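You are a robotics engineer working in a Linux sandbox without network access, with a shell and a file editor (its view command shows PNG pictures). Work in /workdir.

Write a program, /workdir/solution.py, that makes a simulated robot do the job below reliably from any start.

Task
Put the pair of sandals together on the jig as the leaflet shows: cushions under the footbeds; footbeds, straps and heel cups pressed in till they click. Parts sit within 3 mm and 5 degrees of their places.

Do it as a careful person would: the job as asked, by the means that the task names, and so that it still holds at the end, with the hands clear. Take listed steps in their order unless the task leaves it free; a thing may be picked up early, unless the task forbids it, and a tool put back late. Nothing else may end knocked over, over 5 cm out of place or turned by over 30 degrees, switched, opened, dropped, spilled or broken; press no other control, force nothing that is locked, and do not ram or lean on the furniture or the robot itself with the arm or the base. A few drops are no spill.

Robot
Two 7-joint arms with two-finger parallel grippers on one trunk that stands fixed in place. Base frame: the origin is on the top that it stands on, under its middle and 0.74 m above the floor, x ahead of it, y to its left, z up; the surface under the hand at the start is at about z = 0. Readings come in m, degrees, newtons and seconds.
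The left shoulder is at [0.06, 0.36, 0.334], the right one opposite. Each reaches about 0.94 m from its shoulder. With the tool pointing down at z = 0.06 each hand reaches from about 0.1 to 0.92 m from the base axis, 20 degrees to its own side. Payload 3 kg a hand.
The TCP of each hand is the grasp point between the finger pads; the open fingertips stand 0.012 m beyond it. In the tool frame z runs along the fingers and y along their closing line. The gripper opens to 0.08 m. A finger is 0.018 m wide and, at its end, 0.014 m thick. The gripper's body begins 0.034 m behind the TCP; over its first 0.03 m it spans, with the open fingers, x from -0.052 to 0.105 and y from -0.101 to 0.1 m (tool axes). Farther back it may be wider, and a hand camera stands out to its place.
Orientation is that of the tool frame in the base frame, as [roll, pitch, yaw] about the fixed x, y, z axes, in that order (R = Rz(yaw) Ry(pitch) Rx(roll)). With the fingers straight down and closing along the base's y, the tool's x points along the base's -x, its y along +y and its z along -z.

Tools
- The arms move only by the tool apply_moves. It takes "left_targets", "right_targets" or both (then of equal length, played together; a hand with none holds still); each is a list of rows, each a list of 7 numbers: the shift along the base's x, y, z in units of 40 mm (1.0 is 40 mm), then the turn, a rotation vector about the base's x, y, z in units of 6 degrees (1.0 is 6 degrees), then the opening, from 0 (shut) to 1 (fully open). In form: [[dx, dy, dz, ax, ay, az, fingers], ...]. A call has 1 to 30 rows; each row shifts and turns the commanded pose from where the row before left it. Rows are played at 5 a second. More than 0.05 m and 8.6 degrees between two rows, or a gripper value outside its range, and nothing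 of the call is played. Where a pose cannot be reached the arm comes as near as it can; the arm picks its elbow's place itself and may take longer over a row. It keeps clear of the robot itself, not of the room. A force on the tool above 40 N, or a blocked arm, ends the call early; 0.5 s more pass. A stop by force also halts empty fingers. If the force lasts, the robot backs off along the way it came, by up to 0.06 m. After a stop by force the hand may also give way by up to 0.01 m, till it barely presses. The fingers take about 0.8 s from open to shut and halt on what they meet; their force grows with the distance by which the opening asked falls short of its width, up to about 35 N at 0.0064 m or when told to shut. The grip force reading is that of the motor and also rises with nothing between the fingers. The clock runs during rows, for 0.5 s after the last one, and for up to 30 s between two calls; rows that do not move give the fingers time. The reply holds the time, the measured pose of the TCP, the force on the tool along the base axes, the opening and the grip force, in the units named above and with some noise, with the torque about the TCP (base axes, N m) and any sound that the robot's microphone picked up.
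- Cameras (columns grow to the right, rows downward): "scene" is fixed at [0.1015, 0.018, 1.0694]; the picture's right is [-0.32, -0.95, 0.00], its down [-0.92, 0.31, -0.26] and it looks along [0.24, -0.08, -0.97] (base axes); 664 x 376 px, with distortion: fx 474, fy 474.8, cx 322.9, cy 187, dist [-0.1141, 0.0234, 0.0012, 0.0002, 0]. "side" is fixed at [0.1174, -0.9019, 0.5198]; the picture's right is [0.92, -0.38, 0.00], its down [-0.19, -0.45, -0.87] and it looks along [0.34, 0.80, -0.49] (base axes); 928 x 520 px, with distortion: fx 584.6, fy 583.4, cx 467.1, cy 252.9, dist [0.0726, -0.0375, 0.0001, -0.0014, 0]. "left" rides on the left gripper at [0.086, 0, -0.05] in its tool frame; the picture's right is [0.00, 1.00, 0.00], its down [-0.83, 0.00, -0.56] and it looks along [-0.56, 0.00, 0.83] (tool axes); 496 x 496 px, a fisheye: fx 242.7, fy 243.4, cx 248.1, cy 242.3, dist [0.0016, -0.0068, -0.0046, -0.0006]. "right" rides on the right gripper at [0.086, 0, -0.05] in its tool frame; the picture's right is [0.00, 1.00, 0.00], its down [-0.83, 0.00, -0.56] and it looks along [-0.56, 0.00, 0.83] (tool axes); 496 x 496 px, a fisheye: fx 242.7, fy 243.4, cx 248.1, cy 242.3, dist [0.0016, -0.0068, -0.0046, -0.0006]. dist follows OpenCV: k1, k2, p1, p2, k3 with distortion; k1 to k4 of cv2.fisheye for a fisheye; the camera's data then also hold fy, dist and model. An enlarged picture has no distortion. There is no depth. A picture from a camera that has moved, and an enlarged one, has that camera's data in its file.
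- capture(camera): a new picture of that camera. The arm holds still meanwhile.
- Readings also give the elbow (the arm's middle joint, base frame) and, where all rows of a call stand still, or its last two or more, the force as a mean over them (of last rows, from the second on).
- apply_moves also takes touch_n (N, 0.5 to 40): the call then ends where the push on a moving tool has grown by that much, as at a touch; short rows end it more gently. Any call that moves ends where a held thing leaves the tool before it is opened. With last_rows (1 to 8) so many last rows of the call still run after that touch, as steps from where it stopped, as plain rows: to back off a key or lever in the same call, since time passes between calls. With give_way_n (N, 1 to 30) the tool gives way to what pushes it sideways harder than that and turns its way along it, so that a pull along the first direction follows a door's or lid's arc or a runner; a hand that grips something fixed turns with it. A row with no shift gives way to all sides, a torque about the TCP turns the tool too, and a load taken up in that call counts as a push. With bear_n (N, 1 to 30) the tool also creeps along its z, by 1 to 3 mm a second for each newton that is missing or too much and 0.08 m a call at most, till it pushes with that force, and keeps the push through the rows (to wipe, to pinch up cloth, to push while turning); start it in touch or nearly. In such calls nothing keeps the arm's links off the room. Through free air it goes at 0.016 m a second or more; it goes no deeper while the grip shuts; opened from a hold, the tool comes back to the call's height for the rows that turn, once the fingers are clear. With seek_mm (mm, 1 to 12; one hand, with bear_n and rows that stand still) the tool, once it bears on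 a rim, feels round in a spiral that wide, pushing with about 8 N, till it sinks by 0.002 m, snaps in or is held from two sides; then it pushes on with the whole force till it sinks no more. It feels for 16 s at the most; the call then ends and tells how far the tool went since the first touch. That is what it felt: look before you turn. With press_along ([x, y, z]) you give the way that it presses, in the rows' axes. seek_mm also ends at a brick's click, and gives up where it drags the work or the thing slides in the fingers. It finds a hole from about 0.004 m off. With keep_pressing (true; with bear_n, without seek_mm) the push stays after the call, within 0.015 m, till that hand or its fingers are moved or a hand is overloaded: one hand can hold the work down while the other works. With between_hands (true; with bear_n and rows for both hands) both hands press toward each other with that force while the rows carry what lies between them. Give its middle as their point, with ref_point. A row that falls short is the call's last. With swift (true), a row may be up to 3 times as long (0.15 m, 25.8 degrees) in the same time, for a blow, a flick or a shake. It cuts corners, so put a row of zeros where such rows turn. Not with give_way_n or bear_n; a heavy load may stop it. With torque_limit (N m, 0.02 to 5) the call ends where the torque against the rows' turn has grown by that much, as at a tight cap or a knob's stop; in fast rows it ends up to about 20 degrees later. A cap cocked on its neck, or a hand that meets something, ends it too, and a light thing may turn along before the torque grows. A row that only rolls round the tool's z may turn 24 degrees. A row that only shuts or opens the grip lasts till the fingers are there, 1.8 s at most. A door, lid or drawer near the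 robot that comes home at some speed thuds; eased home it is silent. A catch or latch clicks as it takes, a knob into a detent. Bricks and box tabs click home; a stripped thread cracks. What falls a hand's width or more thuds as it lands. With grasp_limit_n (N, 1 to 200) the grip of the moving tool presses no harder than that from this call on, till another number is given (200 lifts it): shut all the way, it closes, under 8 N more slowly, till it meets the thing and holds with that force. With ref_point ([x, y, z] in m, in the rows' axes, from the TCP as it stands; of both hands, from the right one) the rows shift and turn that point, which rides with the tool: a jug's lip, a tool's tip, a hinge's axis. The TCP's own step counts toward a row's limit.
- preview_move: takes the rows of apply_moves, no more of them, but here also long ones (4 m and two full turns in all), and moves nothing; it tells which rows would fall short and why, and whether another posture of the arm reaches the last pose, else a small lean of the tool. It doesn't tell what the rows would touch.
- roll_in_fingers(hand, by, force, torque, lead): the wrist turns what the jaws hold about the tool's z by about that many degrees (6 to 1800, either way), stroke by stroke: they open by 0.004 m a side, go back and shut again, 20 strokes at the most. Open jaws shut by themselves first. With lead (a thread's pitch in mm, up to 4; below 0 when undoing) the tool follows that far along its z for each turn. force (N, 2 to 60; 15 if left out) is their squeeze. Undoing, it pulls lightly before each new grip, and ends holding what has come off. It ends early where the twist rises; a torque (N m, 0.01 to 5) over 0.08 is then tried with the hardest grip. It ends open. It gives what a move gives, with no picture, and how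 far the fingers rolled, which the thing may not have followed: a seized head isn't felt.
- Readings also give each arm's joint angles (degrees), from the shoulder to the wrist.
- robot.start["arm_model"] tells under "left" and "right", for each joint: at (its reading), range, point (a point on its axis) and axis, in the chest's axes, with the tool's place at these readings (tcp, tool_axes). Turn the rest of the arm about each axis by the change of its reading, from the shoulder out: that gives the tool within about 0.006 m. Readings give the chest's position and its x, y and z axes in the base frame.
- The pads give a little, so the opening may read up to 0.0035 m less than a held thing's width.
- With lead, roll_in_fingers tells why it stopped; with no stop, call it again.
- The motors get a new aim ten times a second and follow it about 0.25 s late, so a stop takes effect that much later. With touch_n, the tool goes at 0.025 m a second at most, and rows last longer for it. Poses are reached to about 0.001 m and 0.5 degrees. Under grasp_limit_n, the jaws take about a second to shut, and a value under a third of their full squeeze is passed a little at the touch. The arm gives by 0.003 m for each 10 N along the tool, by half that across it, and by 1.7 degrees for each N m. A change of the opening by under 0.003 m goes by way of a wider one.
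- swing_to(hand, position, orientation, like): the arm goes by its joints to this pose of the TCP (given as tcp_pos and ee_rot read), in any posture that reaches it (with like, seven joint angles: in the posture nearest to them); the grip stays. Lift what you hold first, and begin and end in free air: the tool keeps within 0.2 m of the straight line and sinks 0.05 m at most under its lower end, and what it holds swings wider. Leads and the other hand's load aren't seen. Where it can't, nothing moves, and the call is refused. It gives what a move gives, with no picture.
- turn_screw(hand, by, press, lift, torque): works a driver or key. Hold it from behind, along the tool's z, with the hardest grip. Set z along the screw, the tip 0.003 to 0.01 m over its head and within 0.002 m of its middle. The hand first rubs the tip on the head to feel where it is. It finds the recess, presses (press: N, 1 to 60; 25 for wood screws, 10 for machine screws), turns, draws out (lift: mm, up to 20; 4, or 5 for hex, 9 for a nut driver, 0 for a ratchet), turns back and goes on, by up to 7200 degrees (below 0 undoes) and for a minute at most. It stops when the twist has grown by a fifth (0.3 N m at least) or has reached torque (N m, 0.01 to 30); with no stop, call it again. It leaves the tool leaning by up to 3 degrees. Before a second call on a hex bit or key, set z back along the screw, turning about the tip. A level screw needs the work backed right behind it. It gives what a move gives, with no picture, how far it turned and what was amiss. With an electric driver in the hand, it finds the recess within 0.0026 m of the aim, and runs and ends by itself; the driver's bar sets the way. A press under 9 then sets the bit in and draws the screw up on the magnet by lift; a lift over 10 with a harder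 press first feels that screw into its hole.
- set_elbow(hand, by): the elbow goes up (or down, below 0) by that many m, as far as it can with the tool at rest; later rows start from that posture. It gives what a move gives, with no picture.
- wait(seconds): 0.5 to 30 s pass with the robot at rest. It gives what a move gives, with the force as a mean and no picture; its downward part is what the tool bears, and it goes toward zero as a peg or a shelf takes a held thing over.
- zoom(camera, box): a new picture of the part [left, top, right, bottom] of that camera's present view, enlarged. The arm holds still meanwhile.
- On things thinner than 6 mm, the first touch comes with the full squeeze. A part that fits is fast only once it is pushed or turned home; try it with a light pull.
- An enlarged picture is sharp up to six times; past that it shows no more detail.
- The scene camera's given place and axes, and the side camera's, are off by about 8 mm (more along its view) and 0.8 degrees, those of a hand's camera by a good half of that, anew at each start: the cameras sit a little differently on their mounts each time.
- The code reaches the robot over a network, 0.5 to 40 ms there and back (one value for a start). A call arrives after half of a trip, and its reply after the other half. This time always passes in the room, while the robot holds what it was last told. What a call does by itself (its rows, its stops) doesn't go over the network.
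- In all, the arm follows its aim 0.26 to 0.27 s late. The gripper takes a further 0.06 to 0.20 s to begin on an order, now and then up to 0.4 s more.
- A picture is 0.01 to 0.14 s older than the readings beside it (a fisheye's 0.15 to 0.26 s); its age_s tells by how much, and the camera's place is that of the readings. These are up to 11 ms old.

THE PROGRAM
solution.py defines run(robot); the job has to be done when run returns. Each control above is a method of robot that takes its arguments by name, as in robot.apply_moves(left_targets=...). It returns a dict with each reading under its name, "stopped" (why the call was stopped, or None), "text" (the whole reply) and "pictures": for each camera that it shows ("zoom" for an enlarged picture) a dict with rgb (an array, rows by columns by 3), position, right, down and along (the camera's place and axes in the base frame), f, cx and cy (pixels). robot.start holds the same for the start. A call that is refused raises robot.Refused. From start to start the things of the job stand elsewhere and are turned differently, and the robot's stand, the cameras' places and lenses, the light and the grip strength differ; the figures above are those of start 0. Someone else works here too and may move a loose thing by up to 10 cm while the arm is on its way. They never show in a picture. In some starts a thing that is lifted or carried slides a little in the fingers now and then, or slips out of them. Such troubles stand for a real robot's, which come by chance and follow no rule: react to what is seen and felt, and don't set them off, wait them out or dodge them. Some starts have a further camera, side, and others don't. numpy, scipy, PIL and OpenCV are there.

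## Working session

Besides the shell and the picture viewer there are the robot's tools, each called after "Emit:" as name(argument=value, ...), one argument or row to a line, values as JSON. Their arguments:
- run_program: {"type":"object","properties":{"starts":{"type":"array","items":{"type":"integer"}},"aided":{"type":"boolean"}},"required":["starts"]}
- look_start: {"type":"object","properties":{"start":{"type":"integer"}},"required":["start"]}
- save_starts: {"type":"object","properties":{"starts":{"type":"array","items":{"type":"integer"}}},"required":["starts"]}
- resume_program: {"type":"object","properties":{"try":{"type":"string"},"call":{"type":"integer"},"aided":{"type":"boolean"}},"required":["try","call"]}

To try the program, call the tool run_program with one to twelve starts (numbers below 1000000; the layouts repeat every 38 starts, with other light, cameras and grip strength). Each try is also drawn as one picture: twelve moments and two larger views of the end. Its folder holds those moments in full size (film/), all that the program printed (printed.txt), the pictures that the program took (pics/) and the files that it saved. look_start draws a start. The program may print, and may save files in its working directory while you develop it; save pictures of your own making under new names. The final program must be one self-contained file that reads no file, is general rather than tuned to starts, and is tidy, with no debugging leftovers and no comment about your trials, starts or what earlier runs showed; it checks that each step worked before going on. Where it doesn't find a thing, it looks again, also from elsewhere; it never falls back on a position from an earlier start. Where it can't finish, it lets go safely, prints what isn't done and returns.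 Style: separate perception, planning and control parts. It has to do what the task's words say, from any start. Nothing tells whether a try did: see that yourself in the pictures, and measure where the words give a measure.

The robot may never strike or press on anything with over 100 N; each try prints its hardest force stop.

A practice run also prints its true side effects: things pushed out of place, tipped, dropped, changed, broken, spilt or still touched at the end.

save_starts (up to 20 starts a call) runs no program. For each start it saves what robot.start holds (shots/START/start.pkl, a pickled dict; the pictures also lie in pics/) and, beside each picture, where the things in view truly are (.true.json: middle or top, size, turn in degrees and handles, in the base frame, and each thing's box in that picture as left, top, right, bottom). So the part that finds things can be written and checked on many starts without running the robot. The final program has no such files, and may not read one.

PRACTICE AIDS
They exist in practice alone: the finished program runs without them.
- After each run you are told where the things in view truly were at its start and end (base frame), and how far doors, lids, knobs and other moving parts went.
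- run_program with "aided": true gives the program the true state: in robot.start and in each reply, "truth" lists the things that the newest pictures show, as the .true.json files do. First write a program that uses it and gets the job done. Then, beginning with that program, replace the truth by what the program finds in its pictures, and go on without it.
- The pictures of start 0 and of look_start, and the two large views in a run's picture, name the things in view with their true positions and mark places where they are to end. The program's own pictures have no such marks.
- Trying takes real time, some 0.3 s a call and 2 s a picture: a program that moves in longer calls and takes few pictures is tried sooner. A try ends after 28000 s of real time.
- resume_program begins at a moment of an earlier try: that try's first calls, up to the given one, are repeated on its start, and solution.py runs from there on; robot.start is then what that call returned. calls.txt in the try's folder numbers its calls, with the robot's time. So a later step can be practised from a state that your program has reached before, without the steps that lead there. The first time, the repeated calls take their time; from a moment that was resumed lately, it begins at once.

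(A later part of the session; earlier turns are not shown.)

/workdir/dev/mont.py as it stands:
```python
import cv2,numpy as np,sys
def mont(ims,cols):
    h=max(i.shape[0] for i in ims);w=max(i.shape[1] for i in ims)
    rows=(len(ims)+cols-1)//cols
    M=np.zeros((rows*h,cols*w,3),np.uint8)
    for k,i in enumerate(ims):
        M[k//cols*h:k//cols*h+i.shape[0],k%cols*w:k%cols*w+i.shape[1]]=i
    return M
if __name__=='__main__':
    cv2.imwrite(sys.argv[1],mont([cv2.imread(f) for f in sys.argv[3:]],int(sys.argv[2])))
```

Emit:
run_program(
  starts=[11],
  aided=true,
)

```text
start 11: the program ran to its end; ended at 474 s after 430 calls; force stops 0; side effects: none; picture: runs/020_start11/film.png
truly, at the start (base frame, m): sandal jig middle [0.335, -0.14, 0.016], turned -90.0 degrees; left sandal sole middle [0.313, 0.03, 0.014], turned 1.0 degrees; heel cushion middle [0.31, 0.235, 0.005], turned 11.0 degrees; ball cushion middle [0.432, 0.254, 0.005], turned 76.0 degrees; right sandal sole middle [0.352, -0.315, 0.014], turned 4.0 degrees; heel cushion middle [0.57, -0.496, 0.005], turned 147.0 degrees; ball cushion middle [0.323, -0.517, 0.005], turned 136.0 degrees; left footbed middle [0.267, 0.148, 0.004], turned -8.0 degrees; toe strap middle [0.504, 0.166, 0.022], turned 101.0 degrees; instep strap middle [0.454, 0.083, 0.028], turned -12.0 degrees; ankle strap middle [0.495, -0.014, 0.032], turned -5.0 degrees; heel cup middle [0.414, 0.172, 0.026], turned 31.0 degrees; right footbed middle [0.328, -0.43, 0.004], turned 2.0 degrees; toe strap middle [0.129, -0.157, 0.022], turned 5.0 degrees; instep strap middle [0.588, -0.413, 0.028], turned -16.0 degrees; ankle strap middle [0.492, -0.136, 0.032], turned 27.0 degrees
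truly, at the end (base frame, m): sandal jig middle [0.335, -0.14, 0.016], turned -90.0 degrees; left sandal sole middle [0.343, -0.084, 0.035], turned 0.0 degrees; heel cushion middle [0.284, -0.084, 0.036], turned 42.0 degrees; ball cushion middle [0.432, 0.254, 0.005], turned 76.0 degrees; right sandal sole middle [0.343, -0.195, 0.035], turned 0.0 degrees; heel cushion middle [0.57, -0.496, 0.005], turned 147.0 degrees; ball cushion middle [0.323, -0.517, 0.005], turned 136.0 degrees; left footbed middle [0.267, 0.148, 0.004], turned -8.0 degrees; toe strap middle [0.504, 0.166, 0.022], turned 101.0 degrees; instep strap middle [0.454, 0.083, 0.028], turned -12.0 degrees; ankle strap middle [0.495, -0.014, 0.032], turned -5.0 degrees; heel cup middle [0.414, 0.172, 0.026], turned 31.0 degrees; right footbed middle [0.328, -0.43, 0.004], turned 2.0 degrees; toe strap middle [0.129, -0.157, 0.022], turned 5.0 degrees; instep strap middle [0.588, -0.413, 0.028], turned -16.0 degrees; ankle strap middle [0.492, -0.136, 0.032], turned 27.0 degrees
heel cushion: the heel cushion isn't in its place
heel cushion: the heel cushion isn't between the fingers as it should be
heel cushion: the heel cushion isn't between the fingers as it should be
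heel cushion: the heel cushion isn't where it was
heel cushion: the heel cushion isn't between the fingers as it should be
heel cushion: the heel cushion isn't where it was
heel cushion: the heel cushion isn't between the fingers as it should be
heel cushion: the heel cushion isn't between the fingers as it should be
heel cushion: the heel cushion isn't where it was
Giving up: the heel cushion couldn't be put in
Not done: heel cushion (left sandal), ball cushion (left sandal), heel cushion (right sandal), ball cushion (right sandal), left footbed (left sandal), right footbed (right sandal), toe strap (left sandal), toe strap (right sandal), instep strap (left sandal), instep strap (right sandal), ankle strap (left sandal), ankle strap (right sandal), heel cup (left sandal), heel cup (right sandal)
```

```bash
cd /workdir/dev; D=../runs/020_start11; grep -E "calibrate jig|found" $D/dev.txt | cut -c1-170; awk '/======== left sole/,/SETBACK/' $D/dev.txt | sed 's/stopped in row//; s/the force on the tool changed.*/TOUCH/' | awk '!/======== right sole/{if(!s)print} /======== right sole/{s=1} /======== heel/{s=0;print}' | cut -c1-175
cat > sf.py <<'E'
import sys,glob,cv2
from mont import mont
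r=sys.argv[1]; d=sorted(glob.glob(f'/workdir/runs/{r}' if '_' in r else f'/workdir/runs/*_start{r}'))[-1]
n=[]
for a in sys.argv[2:]:
    n+= list(range(int(a.split('-')[0]),int(a.split('-')[1])+1)) if '-' in a else [int(a)]
cv2.imwrite('/workdir/pics/m1.png',mont([cv2.imread(f'{d}/fits/{i}.jpg') for i in n],min(len(n),4 if len(n)>6 else 3)))
E
```

```text
   78.8   #1 calibrate jig e0.53 c0.97 s1.00 d [ 4.2  2.6 -0.   0.   0.  -0.2] TRUE-err [ 0.6  1.1 -0. ] yaw -0.2 tilt 0.0/0 [-1.6  2.7 -0.2 -0.1 -0.2 -0.3]
  106.2   #2 calibrate jig e0.62 c0.97 s1.00 d [-0.1 -0.2 -0.   0.   0.   0.1] TRUE-err [ 0.4  0.9 -0. ] yaw -0.1 tilt 0.0/0 [ 0.8 -3.6 -8.8  0.  -0.1  0. ]
  225.1    found jig [ 0.34 -0.14  0.02] 1.34 lean 0
  225.1    found heel cushion [ 0.57 -0.49  0.01] 1.31 lean 0
  225.1    found ball cushion [ 0.32 -0.52  0.01] 1.29 lean 0
  225.1    found heel cup [ 0.46 -0.47  0.03] 1.23 lean 0
  225.1    found right sole [ 0.35 -0.31  0.01] 1.34 lean 0
  225.1    found right footbed [ 0.33 -0.43  0.  ] 1.37 lean 0
  225.1    found instep strap [ 0.59 -0.41  0.03] 1.29 lean 0
  225.1    found toe strap [ 0.13 -0.15  0.02] 1.22 lean 0
  225.1    found ankle strap [ 0.49 -0.14  0.03] 1.24 lean 0
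  225.1    found left sole [0.31 0.03 0.01] 1.42 lean 0
  225.1    found left footbed [0.27 0.15 0.01] 1.28 lean 0
  225.1    found instep strap [0.46 0.08 0.03] 1.42 lean 0
  225.1    found ankle strap [ 0.49 -0.01  0.03] 1.24 lean 0
  225.1    found heel cushion [0.31 0.23 0.01] 1.26 lean 0
  225.1    found ball cushion [0.43 0.26 0.01] 1.34 lean 0
  225.1    found toe strap [0.51 0.17 0.02] 1.27 lean 0
  225.1    found heel cup [0.41 0.17 0.03] 1.27 lean 0
  225.1 step ======== left sole -1 real 216 cpu 64
  225.1 pick left left sole at [0.31 0.03 0.01] hold (-22, 1.2, 12) tilt 0 cost 0.9 lift 0.051
  231.4     swing   [0.4388, -0.3598, 0.6276] F [-0.4, -0.4, 0.1] op 0.0803   [  0. -25.  -0. 100.   0. 105.   0.]
  232.7     swing   [0.5195, 0.2501, 0.4821] F [-0.1, -0.1, -0.3] op 0.08   [ 12. -16.   1. 114.   0.  82.  14.]
  235.1     swing   [0.2919, 0.0331, 0.0667] F [0.0, -0.4, 0.6] op 0.08   [ 53.  11.   2. 155.  -1.  13.  56.]
  236.0     apply 1x [0. 0. 0.] f75  [0.2918, 0.033, 0.0667] F [0.5, 0.6, 0.6] op 0.0747   
  237.0   #3 track left sole e0.87 c0.92 s1.00 d [-0.4 -1.5  0.9  0.   0.  -0.1] TRUE-err [0.3 0.4 1.1] yaw -0.3 tilt 0.0/0 
  238.0     apply 1x [-0.5 -1.3  0.7] f75  [0.2912, 0.0318, 0.0677] F [0.6, -0.1, -0.1] op 0.0747   
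  239.1     apply 3x [ -0.1  -0.4 -30.6] f75  [0.2916, 0.031, 0.036] F [0.8, -0.5, -0.4] op 0.0747   
  240.1   #4 track left sole e0.79 c0.87 s1.00 d [-0.3 -0.6  0.   0.   0.  -0.1] TRUE-err [-0.1 -0.2  1.1] yaw -0.4 tilt 0.0/0 
  241.5     apply 4x [ -0.6  -0.4 -19.1] f75 {'touch_n': 6} [0.2907, 0.0305, 0.0178] F [0.6, 0.2, 0.4] op 0.0747   
  243.0     apply 1x [0. 0. 0.] f0  [0.2908, 0.0305, 0.0182] F [0.3, -0.6, -0.1] op 0.0614   
  244.1     apply 3x [ 0.   0.  50.5] f0  [0.29, 0.0304, 0.0684] F [0.1, 0.4, -1.4] op 0.0614   
  245.2   #5 measure_load left sole e0.83 c0.74 s0.93 d [ 0.5 -0.   0.3  0.1  0.3  0.3] TRUE-err [-0.5 -0.8  1.1] yaw -0.0 tilt 0.4/0 
  245.2 insert 
  246.6     swing   [0.321, -0.0819, 0.0891] F [-0.7, 0.0, 0.0] op 0.0614   [ 60.  19.  -1. 135.   0.  26.  59.]
  247.6   #6 measure_load left sole e0.82 c0.78 s0.92 d [-0.  -0.1 -0.1  0.1 -0.  -0. ] TRUE-err [-0.3 -0.4  1.2] yaw 0.0 tilt 0.1/0 
  247.6   #7 track jig e0.59 c0.94 s0.60 d [-0.5 -1.3 -0.2  0.   0.  -0. ] TRUE-err [-0.1 -0.4 -0.3] yaw -0.1 tilt 0.0/0 
  248.5     apply 1x [-0.5 -0.9 -1.9] f0  [0.3201, -0.0823, 0.0876] F [-0.2, -0.1, -1.2] op 0.0614   
  249.6     apply 3x [  0.4  -0.6 -34. ] f0  [0.3207, -0.0837, 0.0532] F [-0.3, -0.7, -0.2] op 0.0614   
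  250.7   #8 measure_load left sole e0.83 c0.76 s0.92 d [-0.1 -0.  -0.1 -0.1  0.  -0.1] TRUE-err [ 0.2 -0.3  0.5] yaw -0.6 tilt 0.1/0 
  250.7   #9 track jig e0.61 c0.89 s0.46 d [ 0.  -0.2 -0.   0.   0.  -0. ] TRUE-err [-0.1 -0.6 -0.3] yaw -0.2 tilt 0.0/0 
  251.6     apply 1x [ 0.   0.3 -1.4] f0  [0.3206, -0.0835, 0.052] F [0.6, 0.2, -0.1] op 0.0614   
  254.1     apply 10x [  0.    0.4 -18.4] f0 {'touch_n': 5} [0.3207, -0.0831, 0.039] F [-0.1, -0.6, 0.5] op 0.0614  10 (left hand): TOUCH
  254.1 release 
  255.0     apply 1x [0. 0. 0.] f75  [0.3207, -0.083, 0.0388] F [0.3, -0.4, 0.6] op 0.0756   
  256.1     apply 3x [ 0.  0. 50.] f75  [0.3195, -0.0833, 0.0868] F [-0.8, 0.3, 0.3] op 0.0756   
  257.1   #10 track left sole e0.88 c0.89 s1.00 d [ 0.2  0.7  1.5  0.2 -0.1  0.1] TRUE-err [ 0.4 -0.1  1.2] yaw -0.1 tilt 0.3/0 
  283.3 step ======== heel cushion -1 real 263 cpu 66
  283.3 pick right heel cushion at [0.31 0.23 0.01] hold (0, 0, 6.5) tilt 0 cost 1.0 lift 0.050
  286.1     swing   [0.5368, 0.2224, 0.5199] F [0.1, 0.2, 0.6] op 0.0749   [ 16. -11.   0. 103.   0.  88.  16.]
  288.0     swing   [0.4393, 0.3588, 0.6278] F [0.7, -0.1, -0.1] op 0.0749   [  0. -25.   0. 100.  -0. 105.   0.]
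  289.4     swing   [0.5447, -0.2141, 0.5211] F [-0.5, 0.1, 0.0] op 0.0803   [ 16.  -9.   1. 101.   0.  88.  -6.]
  291.7     swing   [0.3116, 0.2356, 0.0658] F [0.3, -0.9, 0.2] op 0.0803   [ 66.  39.   2. 104.  -2.  37. -22.]
  292.8     apply 1x [0. 0. 0.] f42  [0.3117, 0.2355, 0.0658] F [1.3, 0.0, 0.1] op 0.0423   
  293.9   #19 track heel cushion e0.86 c0.96 s1.00 d [-2.3 -0.   0.2  0.   0.   0. ] TRUE-err [-0.2  0.4 -0.2] yaw -0.0 tilt 0.0/0 
  294.8     apply 1x [-1.5 -0.1  0.4] f42  [0.3107, 0.2352, 0.0667] F [-0.3, 0.9, -0.5] op 0.0423   
  295.9     apply 3x [ -0.8   0.2 -30.4] f42  [0.31, 0.2345, 0.0362] F [-0.1, -1.0, 0.1] op 0.0423   
  296.9   #20 track heel cushion e0.86 c0.95 s1.00 d [-0.  -0.1  0.2  0.   0.   0. ] TRUE-err [-0.2  0.2 -0.1] yaw -0.0 tilt 0.0/0 
  298.3     apply 4x [ -0.6   0.5 -20. ] f42 {'touch_n': 6} [0.3089, 0.2366, 0.0164] F [-0.5, -1.2, 0.3] op 0.0423   
  299.0     apply 1x [ 0.8 -1.1  0. ] f42  [0.3104, 0.2356, 0.0167] F [0.2, 0.6, 0.0] op 0.0423   
  300.2     apply 1x [0. 0. 0.] f0  [0.3103, 0.2356, 0.0166] F [-0.5, -0.5, 0.6] op 0.0265   
  301.5     apply 3x [ 0.  0. 50.] f0  [0.3104, 0.2362, 0.0668] F [0.0, 0.3, -1.1] op 0.0265   
  302.5   #21 measure_load heel cushion e0.86 c0.94 s0.86 d [-0.  -1.1  1.8 -1.7  0.  -0. ] TRUE-err [ 0.5 -0.2  1.7] yaw -0.0 tilt 1.7/0 
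  302.5 insert 
  305.0     swing   [0.2852, -0.0814, 0.1075] F [0.0, 0.9, -0.5] op 0.0265   [ 47.  -2.   4. 164.   7.  17. -75.]
  306.0   #22 measure_load heel cushion e0.87 c0.90 s0.86 d [ 0.6 -1.   0.6 -0.8 -0.5 -0. ] TRUE-err [ 1.1 -1.4  2.2] yaw -0.0 tilt 0.7/2 
  306.0   #23 track left sole e0.89 c0.85 s1.00 d [ 0.2 -1.3 -0.7 -0.   0.  -0. ] TRUE-err [0.8 0.1 1.1] yaw 0.0 tilt 0.3/0 
  306.9     apply 1x [-0.3 -0.5 -2.9] f0  [0.2853, -0.0819, 0.104] F [-0.5, 0.4, 0.7] op 0.0265   
  308.2     apply 4x [ -0.6  -0.3 -43.1] f0  [0.2839, -0.0822, 0.0606] F [-0.5, -0.1, 1.2] op 0.0265   
  309.2   #24 measure_load heel cushion e0.85 c0.93 s0.86 d [ 0.1 -0.2  0.1 -0.1 -0.1 -0. ] TRUE-err [ 0.8 -1.2  2.2] yaw -0.0 tilt 0.4/3 
  309.2   #25 track left sole e0.87 c0.80 s0.77 d [ 0.   0.  -0.2 -0.  -0.  -0. ] TRUE-err [0.8 0.1 0.9] yaw -0.0 tilt 0.3/0 
  310.1     apply 1x [ 0.7  0.3 -1.5] f0  [0.2846, -0.082, 0.0592] F [0.5, 0.5, -0.5] op 0.0265   
  311.3     apply 5x [-0.   0.  -9.6] f0 {'touch_n': 5} [0.2845, -0.082, 0.0563] F [-0.3, 0.0, 1.6] op 0.0265  3 (right hand): TOUCH
  312.1     apply 1x [0.1 0.  4.3] f0  [0.2844, -0.0821, 0.0597] F [0.4, 0.4, 0.5] op 0.0265   
  313.1   #26 measure_load heel cushion e0.82 c0.92 s0.86 d [-0.1  0.2  0.3  0.7  0.4  0. ] TRUE-err [ 0.5 -1.7  2.7] yaw -0.0 tilt 1.1/4 
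  313.1   #27 track left sole e0.87 c0.78 s0.77 d [-0.1  0.2 -0.1  0.   0.  -0. ] TRUE-err [0.7 0.4 0.9] yaw -0.0 tilt 0.3/0 
  313.9     apply 1x [ 0.   0.2 -1.2] f0  [0.2851, -0.0815, 0.0596] F [-0.2, 0.1, 1.0] op 0.0265   
  314.6     apply 1x [-0.5 -0.2 -1.1] f0  [0.2852, -0.0816, 0.0582] F [0.4, 0.4, 1.6] op 0.0265   
  315.4     apply 1x [-0.5 -0.2  0. ] f0  [0.2831, -0.0814, 0.0576] F [0.0, -0.3, 0.1] op 0.0265   
  316.1     apply 1x [ 1.1 -0.3  0.5] f0  [0.2847, -0.0818, 0.0589] F [0.4, -0.6, -0.3] op 0.0265   
  316.9     apply 1x [-0.1 -0.  -0.5] f0  [0.2836, -0.0824, 0.0587] F [-0.4, -0.8, 0.6] op 0.0265   
  318.4     apply 5x [ 0.9  0.6 -9.5] f0 {'touch_n': 5} [0.2851, -0.0827, 0.0536] F [-0.6, 0.5, 0.1] op 0.0265  5 (right hand): TOUCH
  318.4 release 
  319.3     apply 1x [0. 0. 0.] f42  [0.2851, -0.0827, 0.0537] F [0.5, -0.2, 0.2] op 0.0424   
  320.4     apply 3x [ 0.  0. 50.] f42  [0.2866, -0.0834, 0.102] F [0.2, -0.1, 0.0] op 0.0426   
  321.4   #28 track heel cushion e0.00 c0.00 s0.00 d [0. 0. 0. 0. 0. 0.] TRUE-err [1.6 0.5 1.3] yaw -0.0 tilt 0.3/0 
  321.4 SETBACK in insert : the heel cushion isn't in its place
```

```bash
cd /workdir/dev; ls -la . src; wc -l src/*; cat src/00_base.py src/10_parts.py
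```

```text
.:
total 120
drwxr-xr-x 3 agent agent 4096 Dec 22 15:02 .
drwxr-xr-x 8 agent agent 4096 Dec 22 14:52 ..
-rw-r--r-- 1 agent agent 3510 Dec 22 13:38 ba.py
-rwxr-xr-x 1 agent agent  238 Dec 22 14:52 build.sh
-rw-r--r-- 1 agent agent  284 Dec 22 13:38 cal0.pkl
-rw-r--r-- 1 agent agent 1793 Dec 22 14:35 cal18.pkl
-rw-r--r-- 1 agent agent 3339 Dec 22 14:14 collect.py
-rw-r--r-- 1 agent agent 2072 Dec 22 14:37 data.py
-rw-r--r-- 1 agent agent  385 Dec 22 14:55 ed.py
-rw-r--r-- 1 agent agent 2981 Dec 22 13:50 exp1.py
-rw-r--r-- 1 agent agent  964 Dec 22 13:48 exp2.py
-rw-r--r-- 1 agent agent 1512 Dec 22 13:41 geo.py
-rw-r--r-- 1 agent agent 5847 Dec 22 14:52 hooks.py
-rw-r--r-- 1 agent agent 2168 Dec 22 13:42 kin0.py
-rw-r--r-- 1 agent agent 2625 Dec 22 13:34 lib0.py
-rw-r--r-- 1 agent agent  423 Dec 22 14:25 load.py
-rw-r--r-- 1 agent agent  421 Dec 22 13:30 mont.py
-rw-r--r-- 1 agent agent 2238 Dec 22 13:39 outl.pkl
-rw-r--r-- 1 agent agent 2570 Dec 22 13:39 outl.py
-rw-r--r-- 1 agent agent 1061 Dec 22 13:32 plotlay.py
-rw-r--r-- 1 agent agent 1082 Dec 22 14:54 rp.py
-rw-r--r-- 1 agent agent  387 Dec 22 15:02 sf.py
drwxr-xr-x 2 agent agent 4096 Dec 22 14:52 src
-rw-r--r-- 1 agent agent 1720 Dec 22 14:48 t_plan.py
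-rw-r--r-- 1 agent agent 1018 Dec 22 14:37 t_search.py
-rw-r--r-- 1 agent agent 1685 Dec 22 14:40 t_search2.py
-rw-r--r-- 1 agent agent  635 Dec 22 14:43 t_stereo.py
-rw-r--r-- 1 agent agent 1133 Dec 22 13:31 truth.py
-rw-r--r-- 1 agent agent  283 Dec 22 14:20 viewlog.py

src:
total 120
drwxr-xr-x 2 agent agent  4096 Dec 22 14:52 .
drwxr-xr-x 3 agent agent  4096 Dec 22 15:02 ..
-rw-r--r-- 1 agent agent  4737 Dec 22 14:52 00_base.py
-rw-r--r-- 1 agent agent 16496 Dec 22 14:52 10_parts.py
-rw-r--r-- 1 agent agent  5139 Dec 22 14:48 20_view.py
-rw-r--r-- 1 agent agent  5338 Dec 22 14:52 22_fit.py
-rw-r--r-- 1 agent agent  5205 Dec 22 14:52 24_search.py
-rw-r--r-- 1 agent agent  2615 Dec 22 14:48 26_stereo.py
-rw-r--r-- 1 agent agent 12128 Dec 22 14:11 40_kin.py
-rw-r--r-- 1 agent agent  9865 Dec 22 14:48 45_plan.py
-rw-r--r-- 1 agent agent  7922 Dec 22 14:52 60_control.py
-rw-r--r-- 1 agent agent  9021 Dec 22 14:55 70_scout.py
-rw-r--r-- 1 agent agent  8449 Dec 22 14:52 80_job.py
  141 src/00_base.py
  346 src/10_parts.py
  109 src/20_view.py
   83 src/22_fit.py
   87 src/24_search.py
   50 src/26_stereo.py
  221 src/40_kin.py
  158 src/45_plan.py
  182 src/60_control.py
  177 src/70_scout.py
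  190 src/80_job.py
 1744 total
"""Puts a pair of sandals together on their jig, in the order of the leaflet.

The file has these parts: geometry, the models of the parts, perception (pictures to poses and obstacles),
planning (grasps, postures and ways), control (the robot's calls) and the job that ties them together.
Lengths are in metres, angles in radians and poses are 4 x 4 matrices in the base frame, unless said otherwise.
"""
from collections import namedtuple
from contextlib import suppress
from dataclasses import dataclass
from functools import cached_property
from itertools import product

import cv2
import numpy as np
from scipy.interpolate import CubicSpline
from scipy.ndimage import label
from scipy.sparse.csgraph import dijkstra
from scipy.spatial import cKDTree
from scipy.spatial.transform import Rotation

MM = 0.001
DEG = np.pi / 180
HANDS = ("left", "right")
X, Y, Z = np.eye(3)

# ======================================================================================================================
# Geometry
# ======================================================================================================================


def turn(axis, angle):
    """Rotation matrices about the x (0), y (1) or z (2) axis, one for each angle."""
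    angle = np.asarray(angle, float)
    i, j = (axis + 1) % 3, (axis + 2) % 3
    matrix = np.zeros(angle.shape + (3, 3))
    matrix[..., axis, axis] = 1
    matrix[..., i, i] = matrix[..., j, j] = np.cos(angle)
    matrix[..., j, i] = np.sin(angle)
    matrix[..., i, j] = -np.sin(angle)
    return matrix


def frame(position=(0, 0, 0), rotation=np.eye(3)):
    pose = np.eye(4)
    pose[:3, :3], pose[:3, 3] = rotation, position
    return pose


def inverse(pose):
    return frame(-pose[:3, :3].T @ pose[:3, 3], pose[:3, :3].T)


def carry(pose, points):
    """Points given in the frame of a pose, as seen from outside it."""
    return np.asarray(points) @ pose[:3, :3].T + pose[:3, 3]


def raised(pose, height):
    return frame((0, 0, height)) @ pose


def nudge(step):
    """The small motion that is given as a shift followed by a rotation vector."""
    return frame(step[:3], Rotation.from_rotvec(step[3:]).as_matrix())


def difference(start, end):
    """The shift and the rotation vector, in base axes, that take one pose to another."""
    return end[:3, 3] - start[:3, 3], Rotation.from_matrix(end[:3, :3] @ start[:3, :3].T).as_rotvec()


def length(vectors):
    return np.linalg.norm(vectors, axis=-1)


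def unit(vectors):
    return vectors / np.maximum(length(vectors), 1e-12)[..., None]


def dot(a, b):
    return np.einsum("...i,...i->...", a, b)


def lean(pose):
    """The angle between a pose's z axis and straight up."""
    return np.arccos(np.clip(pose[2, 2], -1, 1))


def lattice(*axes):
    return np.stack(np.meshgrid(*axes, indexing="ij"), -1).reshape(-1, len(axes))


def thinned(points, spacing):
    return points[np.unique(np.floor(points / spacing), axis=0, return_index=True)[1]]


def crossing(starts, ends, low, high):
    """At which shares of their lengths lines enter and leave a box."""
    a, b = (np.array([low, high])[:, None] - starts) / (ends - starts + 1e-12)
    return np.minimum(a, b).max(-1).clip(0, 1), np.maximum(a, b).min(-1).clip(0, 1)


def box_skin(low, high, spacing):
    points = lattice(*[np.linspace(a, b, int((b - a) / spacing) + 2) for a, b in zip(low, high)])
    return points[(np.isclose(points, low) | np.isclose(points, high)).any(1)]


# ======================================================================================================================
# Model of the hand, in the tool frame
# ======================================================================================================================

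DOWN = np.diag([-1.0, 1.0, -1.0])
WIDEST = 80 * MM
CAMERA_MOUNT = frame((0.0863, 0, -0.0508), turn(2, 90 * DEG) @ turn(0, -34.2 * DEG))
PALM_BOXES = MM * np.array([
    [(-21, -101, -50), (21, 101, -34)],
    [(-31, -103, -108), (31, 103, -50)],
    [(-53, -19, -82), (-30, 19, -44)],
    [(74, -20, -84), (110, 20, -48)],
    [(30, -14, -115), (80, 14, -62)],
    [(-90, -45, -160), (45, 45, -108)],
])
FINGER_BOXES = MM * np.array([
    [(-9, 0, -5), (9, 15, 12.5)],
    [(-10, 1, -14), (10, 21, -5)],
    [(-11, 2, -34), (11, 27, -14)],
])
PALM_SKIN = np.concatenate([box_skin(low, high, 8 * MM) for low, high in PALM_BOXES])
FINGER_SKIN = np.concatenate([box_skin(low, high, 3.5 * MM) for low, high in FINGER_BOXES])


def finger_skin(opening):
    one = FINGER_SKIN + (0, opening / 2, 0)
    return np.concatenate([one, one * (1, -1, 1)])


def hand_boxes(opening):
    one = FINGER_BOXES + (0, opening / 2, 0)
    return np.concatenate([PALM_BOXES, one, np.sort(one * (1, -1, 1), axis=1)])


# ======================================================================================================================
# Models of the parts, in mm: x points to the toes and z up from the surface that a part stands on
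# ======================================================================================================================

RIGHT_SOLE = [
    (-96.9, 0), (-92.6, -15.9), (-80.4, -27.1), (-64.5, -31.9), (-47.8, -32.2), (-31.1, -31.1), (-14.4, -31.7),
    (2.1, -34.5), (18.5, -37.7), (35.1, -39.8), (51.8, -39.1), (67.6, -34.1), (80.9, -24), (91, -10.7), (96.8, 4.8),
    (94.3, 21.1), (83.3, 33.4), (67.6, 38.9), (50.9, 40.1), (34.2, 39.4), (17.6, 37.7), (1.2, 34.3), (-14.8, 29.7),
    (-23, 28.6), (-31.3, 29.5), (-47.7, 32.5), (-64.4, 32.1), (-80.2, 27), (-92.5, 15.9)]
RIGHT_FOOTBED = [
    (-86.6, 0), (-83.6, -10.7), (-75.1, -18), (-64.4, -21.2), (-53.2, -22.5), (-41.9, -22.3), (-30.7, -21.6),
    (-19.4, -21.8), (-8.2, -22.9), (3, -23.6), (8.7, -23.8), (14, -25.6), (19, -28), (24.5, -29.1), (35.7, -30.3),
    (47, -30.1), (58, -27.7), (67.8, -22.3), (76, -14.5), (82.5, -5.4), (86.6, 5.1), (85.6, 16.2), (78.8, 24.9),
    (68.4, 29.2), (57.3, 30.8), (46, 30.8), (34.8, 30.3), (23.6, 29.3), (18.1, 27.9), (13.2, 25.2), (7.8, 23.8),
    (2.1, 23.7), (-8.8, 21.5), (-19.9, 19.4), (-31.1, 20.1), (-42.2, 22.3), (-53.4, 23), (-64.6, 21.5), (-75.2, 17.9),
    (-83.7, 10.7)]
STUDS = (-20, 73)
POCKETS = ((-58, 14.7), (40, 18.7))
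SIDE_SLOTS = ((42, 34, 17.4), (0, 26.5, 17.4), (-40, 25.5, 17.4), (-69, 24.5, 11.4))
RIGHT_PINS = ((-91, -25.5), (-91, 25.5), (75.1, -35.3), (89.7, 34.6))
JIG_TOP, SOLE_TOP, TAB_DEPTH = 21, 20, 11.5
SOLE_AHEAD, SOLE_ASIDE = 8, 56
SIDES = {"left": -1, "right": 1}
TINTED, PLAIN, DRAWN = range(3)


def smooth_outline(points, side):
    """A closed curve through the points of a right part's outline, mirrored for a left one."""
    points = np.array(points + points[:1])
    run = np.r_[0, np.cumsum(length(np.diff(points, axis=0)))]
    curve = CubicSpline(run, points, bc_type="periodic")(np.linspace(0, run[-1], 170, endpoint=False))
    return (curve * (1, side))[::side]


def arc(x, y, half_width, half_height, angles):
    return np.c_[x + half_width * np.cos(angles), y + half_height * np.sin(angles)]


def circle(x, y, radius):
    return arc(x, y, radius, radius, np.linspace(0, 2 * np.pi, int(14 + 1.5 * radius), endpoint=False))


def rectangle(x, y, width, height):
    return (x, y) + np.array([(-1, -1), (1, -1), (1, 1), (-1, 1)]) * (width / 2, height / 2)


class Shape:
    """A body made of prisms: samples of its edges, points on its skin and the space that it fills.

    An edge sample holds a point, the edge's direction, the normals of the two faces that meet there and a style:
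    TINTED where the body has its own colour, PLAIN where it has not, DRAWN for a dark line on a face.
    """
    PIXELS_PER_MM = 4

    def __init__(self, spacing=2.5, rounding=0):
        self.spacing, self.rounding = spacing, rounding
        self.edges, self.styles, self.faces, self.prisms = np.zeros((0, 4, 3)), np.zeros(0, int), [], []

    def _walk(self, outline):
        """Points along an anticlockwise outline, with its direction and outward normal there."""
        corners = np.c_[outline, np.zeros(len(outline))]
        sides = np.roll(corners, -1, 0) - corners
        counts = np.maximum(1, np.round(length(sides) / self.spacing)).astype(int)
        shares = np.concatenate([(np.arange(count) + 0.5) / count for count in counts])[:, None]
        along = unit(sides).repeat(counts, 0)
        return corners.repeat(counts, 0) + shares * sides.repeat(counts, 0), along, np.cross(along, (0, 0, 1))

    def _add_edges(self, points, along, normal_a, normal_b, style, order=(0, 1, 2)):
        points = points - self.rounding * np.add(normal_a, normal_b)
        samples = np.stack(np.broadcast_arrays(points * MM, along, normal_a, normal_b), 1)
        self.edges = np.concatenate([self.edges, samples[..., order]])
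        self.styles = np.r_[self.styles, [style] * len(samples)]

    def prism(self, outline, low, high, style=TINTED, slope=0, order=(0, 1, 2), ends=(-1, 1), sides=True):
        """Adds an outline drawn out from low to high + slope * x; order tells which of its axes are the body's."""
        points, along, outward = self._walk(outline)
        up = np.array([0, 0, 1.0])
        if -1 in ends:
            self._add_edges(points + low * up, along, -up, outward, style, order)
        if 1 in ends:
            self._add_edges(points + (high + slope * points[:, :1]) * up, unit(along + slope * along[:, :1] * up),
                            unit(np.array([-slope, 0, 1])), outward, style, order)
        normals = np.cross(unit(np.c_[np.roll(outline, -1, 0) - outline, np.zeros(len(outline))]), up)
        for index, (x, y) in enumerate(outline if sides else ()):
            column = lattice([x], [y], np.arange(low + self.spacing / 2, high + slope * x - 0.5, self.spacing))
            self._add_edges(column, up, normals[index - 1], normals[index], style, order)
        corner = outline.min(0) - 1
        pixels = np.round((outline - corner) * self.PIXELS_PER_MM).astype(np.int32)
        mask = cv2.fillPoly(np.zeros(pixels.max(0) + 2, np.uint8), [np.flip(pixels, 1).copy()], 1) > 0
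        self.prisms.append((mask, corner, low, high, slope, np.argsort(order)))
        inside = corner + 3 * np.argwhere(mask[::3 * self.PIXELS_PER_MM, ::3 * self.PIXELS_PER_MM])
        for height in (low + 0 * inside[:, 0], high + slope * inside[:, 0]):
            self.faces.append(np.c_[inside, height][:, order] * MM)
        return self

    def hole(self, outline, height):
        points, along, outward = self._walk(outline)
        self._add_edges(points + (0, 0, height), along, (0, 0, 1), -outward, PLAIN)

    def pocket(self, x, radius, floor, height):
        self.hole(circle(x, 0, radius), height)
        for face in self.faces:
            inside = length(face[:, :2] - (x * MM, 0)) < radius * MM
            face[inside, 2] = np.minimum(face[inside, 2], floor * MM)

    def line(self, outline, height):
        points, along, _ = self._walk(outline)
        self._add_edges(points + (0, 0, height), along, (0, 0, 1), (0, 0, 1), DRAWN)

    @cached_property
    def skin(self):
        return np.concatenate([self.edges[:, 0]] + self.faces)

    @cached_property
    def sparse_skin(self):
        return thinned(self.skin, 3 * self.spacing * MM)

    @cached_property
    def core(self):
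        """Points just inside the body where it has its own colour."""
        points, _, normal_a, normal_b = self.edges[self.styles == TINTED].transpose(1, 0, 2)
        return thinned(points - 0.7 * self.spacing * MM * unit(normal_a + normal_b), 2 * self.spacing * MM)

    @cached_property
    def bounds(self):
        return np.array([self.skin.min(0), self.skin.max(0)])

    @cached_property
    def middle(self):
        return self.bounds.mean(0)

    @cached_property
    def radius(self):
        return length(self.skin - self.middle).max()

    def contains(self, points):
        near = ((points > self.bounds[0]) & (points < self.bounds[1])).all(-1)
        inside = np.zeros(near.sum(), bool)
        for mask, corner, low, high, slope, order in self.prisms:
            local = points[near][:, order] / MM
            i, j = np.clip(np.round((local[:, :2] - corner) * self.PIXELS_PER_MM), 0, np.subtract(mask.shape, 1)).T
            between = (local[:, 2] > low) & (local[:, 2] < high + slope * local[:, 0])
            inside |= mask[i.astype(int), j.astype(int)] & between
        near[near] = inside
        return near


def jig_shape():
    shape = Shape(4).prism(rectangle(0, 0, 236, 220), 0, JIG_TOP)
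    for side in SIDES.values():
        origin = np.array([SOLE_AHEAD, -side * SOLE_ASIDE])
        shape.line(origin + smooth_outline(RIGHT_SOLE, side), JIG_TOP)
        for x, y in origin + np.multiply(RIGHT_PINS, (1, side)):
            shape.prism(circle(x, y, 2.7)[::2], JIG_TOP, JIG_TOP + 11, PLAIN, ends=(1,), sides=False)
    return shape


def sole_shape(side):
    shape = Shape(3).prism(smooth_outline(RIGHT_SOLE, side), 0, SOLE_TOP)
    for x in STUDS:
        shape.prism(circle(x, 0, 2.8)[::2], SOLE_TOP, SOLE_TOP + 8, PLAIN, ends=(1,), sides=False)
    for x, radius in POCKETS:
        shape.pocket(x, radius, SOLE_TOP - 9, SOLE_TOP)
    for (x, y, size), sign in product(SIDE_SLOTS, (1, -1)):
        shape.hole(rectangle(x, sign * y, size, 4.4), SOLE_TOP)
    shape.hole(rectangle(-90.5, 0, 4.4, 15.4), SOLE_TOP)
    return shape


def footbed_shape(side):
    shape = Shape(3).prism(smooth_outline(RIGHT_FOOTBED, side), 0, 8)
    for x in STUDS:
        shape.hole(circle(x, 0, 4.8), 8)
    return shape


def strap_shape(span, height):
    half, angles = span / 2, np.linspace(0, np.pi, 33)
    outer, inner = arc(0, 24, half, height - 24, angles), arc(0, 24, half - 3, height - 27, angles[::-1])
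    band = np.vstack([outer, (-half, 13), (3 - half, 13), inner, (half - 3, 13), (half, 13)])
    shape = Shape().prism(band, -8, 8, order=(2, 0, 1))
    for sign in (1, -1):
        shape.prism(rectangle(sign * (half - 1.5), 6.5, 3, 13), -8, 8, PLAIN, order=(2, 0, 1))
    return shape


def cup_shape():
    angles = np.linspace(np.pi / 2, 3 * np.pi / 2, 29)
    wall = np.vstack([(0, 26), arc(-3, 0, 26, 26, angles), (0, -26), (0, -23), arc(-3, 0, 23, 23, angles[::-1]), (0, 23)])
    shape = Shape().prism(wall, 12, 35.5, slope=-15.5 / 29)
    for tab in (rectangle(-6, 24.5, 10, 3), rectangle(-6, -24.5, 10, 3), rectangle(-27.5, 0, 3, 14)):
        shape.prism(tab, 0, 12, PLAIN, ends=(-1,))
    return shape




# A hold: the point between the pads, the line along which they close, the part's width there, how far above that point
# the tool should be, and how awkward the hold is.
Hold = namedtuple("Hold", "point axis width rise cost")
# A colour: log(red / green), log(blue / green) and the log of the brightness beside the table's, each with its spread.
Colour = namedtuple("Colour", "mean spread")
TABLE = Colour((0.08, -0.23, 0), (0.045, 0.08, 0.6))
NAVY = Colour((-0.11, 0.24, -1.05), (0.09, 0.14, 0.6))


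@dataclass(eq=False)
class Kind:
    """A kind of part, with its lengths in mm."""
    name: str
    shape: Shape
    colour: Colour
    holds: list = ()
    seat: tuple = ()        # its place on the jig or the sole
    lead: float = 0         # how far it sinks into that place
    turns: int = 1          # in how many turns about z it looks the same
    undersides: list = ()   # the directions that may point down when it has tipped over
    drop: float = 0         # how far above its place the fingers have to let go
    clicks: bool = False    # whether it latches there


def sole_kind(name, side):
    holds = [Hold((-22, -1.2 * side, 12), Y, 61, 4, 0), Hold((-56, 0, 12), Y, 65, 4, 1.5),
             Hold((40, 28, 17), Y, 23.5, 8, 4), Hold((40, -28, 17), Y, 23.5, 8, 4)]
    colour = Colour((0.04, -0.1, 0.2), (0.045, 0.055, 0.35))
    return Kind(name + " sole", sole_shape(side), colour, holds, (SOLE_AHEAD, -side * SOLE_ASIDE, JIG_TOP), 11)


def footbed_kind(name, side):
    holds = [Hold((-21, -1.1 * side, 5), Y, 42, 9, 0), Hold((42, 0, 5), Y, 61, 9, 2), Hold((-50, 0, 5), Y, 45.5, 9, 2.5)]
    colour = Colour((-0.09, 0.14, -0.65), (0.07, 0.09, 0.5))
    return Kind(name + " footbed", footbed_shape(side), colour, holds, (0, 0, SOLE_TOP), 8, clicks=True)


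def cushion_kind(name, x, diameter, colour):
    shape = Shape(2, rounding=0.4).prism(circle(0, 0, diameter / 2), 0, 9, sides=False)
    return Kind(name, shape, colour, [Hold((0, 0, 6.5), Y, diameter, 9.5, 0)], (x, 0, SOLE_TOP - 9), 9, 12, drop=7)


def strap_kind(name, x, span, height, colour):
    holds = [Hold((0, 0, 18 + height / 8), Y, span, 4.5, 0), Hold((0, 0, 21 + height / 7), Y, span, 4, 2),
             Hold((0, 0, height - 3), X, 16, 4, 4)]
    seat = (x, 0, SOLE_TOP - TAB_DEPTH)
    return Kind(name, strap_shape(span, height), colour, holds, seat, TAB_DEPTH, 2, [X, Z], clicks=True)


JIG = Kind("jig", jig_shape(), Colour((0.22, -0.39, -0.1), (0.05, 0.09, 0.5)))
SOLES = {side: sole_kind(name, side) for name, side in SIDES.items()}
FOOTBEDS = {side: footbed_kind(name, side) for name, side in SIDES.items()}
CUSHIONS = [cushion_kind("heel cushion", -58, 28, Colour((0.83, -0.3, -0.6), (0.24, 0.13, 0.6))),
            cushion_kind("ball cushion", 40, 36, Colour((0.45, -0.88, -0.35), (0.12, 0.24, 0.6)))]
STRAPS = [strap_kind("toe strap", 42, 71, 44, NAVY),
          strap_kind("instep strap", 0, 56, 55.5, Colour((-0.6, -0.03, -0.6), (0.28, 0.09, 0.6))),
          strap_kind("ankle strap", -40, 54, 64.5, Colour((-0.01, -0.03, -0.33), (0.045, 0.07, 0.35)))]
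CUP = Kind("heel cup", cup_shape(), NAVY, [Hold((-6, 0, 29), Y, 52, 8, 0), Hold((-27, 0, 42), X, 4.5, 3, 3)],
           (-63, 0, SOLE_TOP - TAB_DEPTH), TAB_DEPTH, 1, [X, -X, unit(np.array([15.5, 0, 29]))], clicks=True)
KINDS = [*SOLES.values(), *FOOTBEDS.values(), *CUSHIONS, *STRAPS, CUP]
# The leaflet's steps: each is a kind of part and the side of the sandal that gets it.
STEPS = ([(SOLES[side], side) for side in SIDES.values()]
         + [(kind, side) for side in SIDES.values() for kind in CUSHIONS]
         + [(FOOTBEDS[side], side) for side in SIDES.values()]
         + list(product(STRAPS + [CUP], SIDES.values())))


def rests(kind):
    """The poses in which a kind of part can lie on a surface through the origin, the upright one first."""
    poses = []
    for down in [-Z, *kind.undersides]:
        rotation = turn(1, np.arctan2(down[0], -down[2]))
        middle, foot = rotation @ kind.shape.middle, (kind.shape.skin @ rotation[2]).min()
        poses.append(frame((-middle[0], -middle[1], -foot), rotation))
    return poses


def twins(kind, pose):
    """The poses in which a part looks just as in this one."""
    return [pose @ frame(rotation=turn(2, 2 * np.pi * index / kind.turns)) for index in range(kind.turns)]


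def deviation(kind, pose, place):
    """How far a part is from a place, and by what angle it is turned from it."""
    shift = length(carry(pose, kind.shape.middle) - carry(place, kind.shape.middle))
    if kind.turns > 2:
        return shift, np.arcsin(min(1, length(np.cross(pose[:3, 2], place[:3, 2]))))
    return shift, min(length(difference(twin, place)[1]) for twin in twins(kind, pose))


class Thing:
    """A part or the jig, where it is believed to be. A part that sits in its place has a base: the jig or a sole."""

    def __init__(self, kind, pose, merit=0):
        self.kind, self.pose, self.merit, self.base = kind, pose, merit, None

    @property
    def middle(self):
        return carry(self.pose, self.kind.shape.middle)

    @property
    def skin(self):
        return carry(self.pose, self.kind.shape.skin)

    @property
    def sparse_skin(self):
        return carry(self.pose, self.kind.shape.sparse_skin)


class Scene:
    """What is known of the table: the jig and the parts, points on all other things, and points of bare table."""

    def __init__(self):
        self.things, self.obstacles, self.bare = [], np.zeros((0, 3)), np.zeros((0, 3))

    def others(self, *things):
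        return [thing for thing in self.things if thing not in things]

    def all_of(self, kind):
        return [thing for thing in self.things if thing.kind is kind]

    def loose(self, *kinds):
        return [thing for kind in kinds for thing in self.all_of(kind) if thing.base is None]

    def lacking(self, kind):
        return max(1, sum(wanted is kind for wanted, _ in STEPS)) - len(self.all_of(kind))

    def add(self, thing):
        """Takes a thing in; where there are too many of its kind then, the least convincing one goes."""
        self.things.append(thing)
        if self.lacking(thing.kind) < 0:
            self.things.remove(min(self.loose(thing.kind), key=lambda other: other.merit))

    def base_for(self, kind, side):
        return self.all_of(JIG if kind is SOLES[side] else SOLES[side])[0]

    def move(self, thing, pose):
        """Gives a thing a new pose; what sits on it goes along."""
        for rider in self.things:
            if rider.base is thing:
                self.move(rider, pose @ inverse(thing.pose) @ rider.pose)
        thing.pose = pose

    def points(self, *left_out):
        return np.concatenate([self.obstacles] + [thing.skin for thing in self.others(*left_out)])


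def seat_on(base, kind):
    return base.pose @ frame(np.multiply(kind.seat, MM))
```

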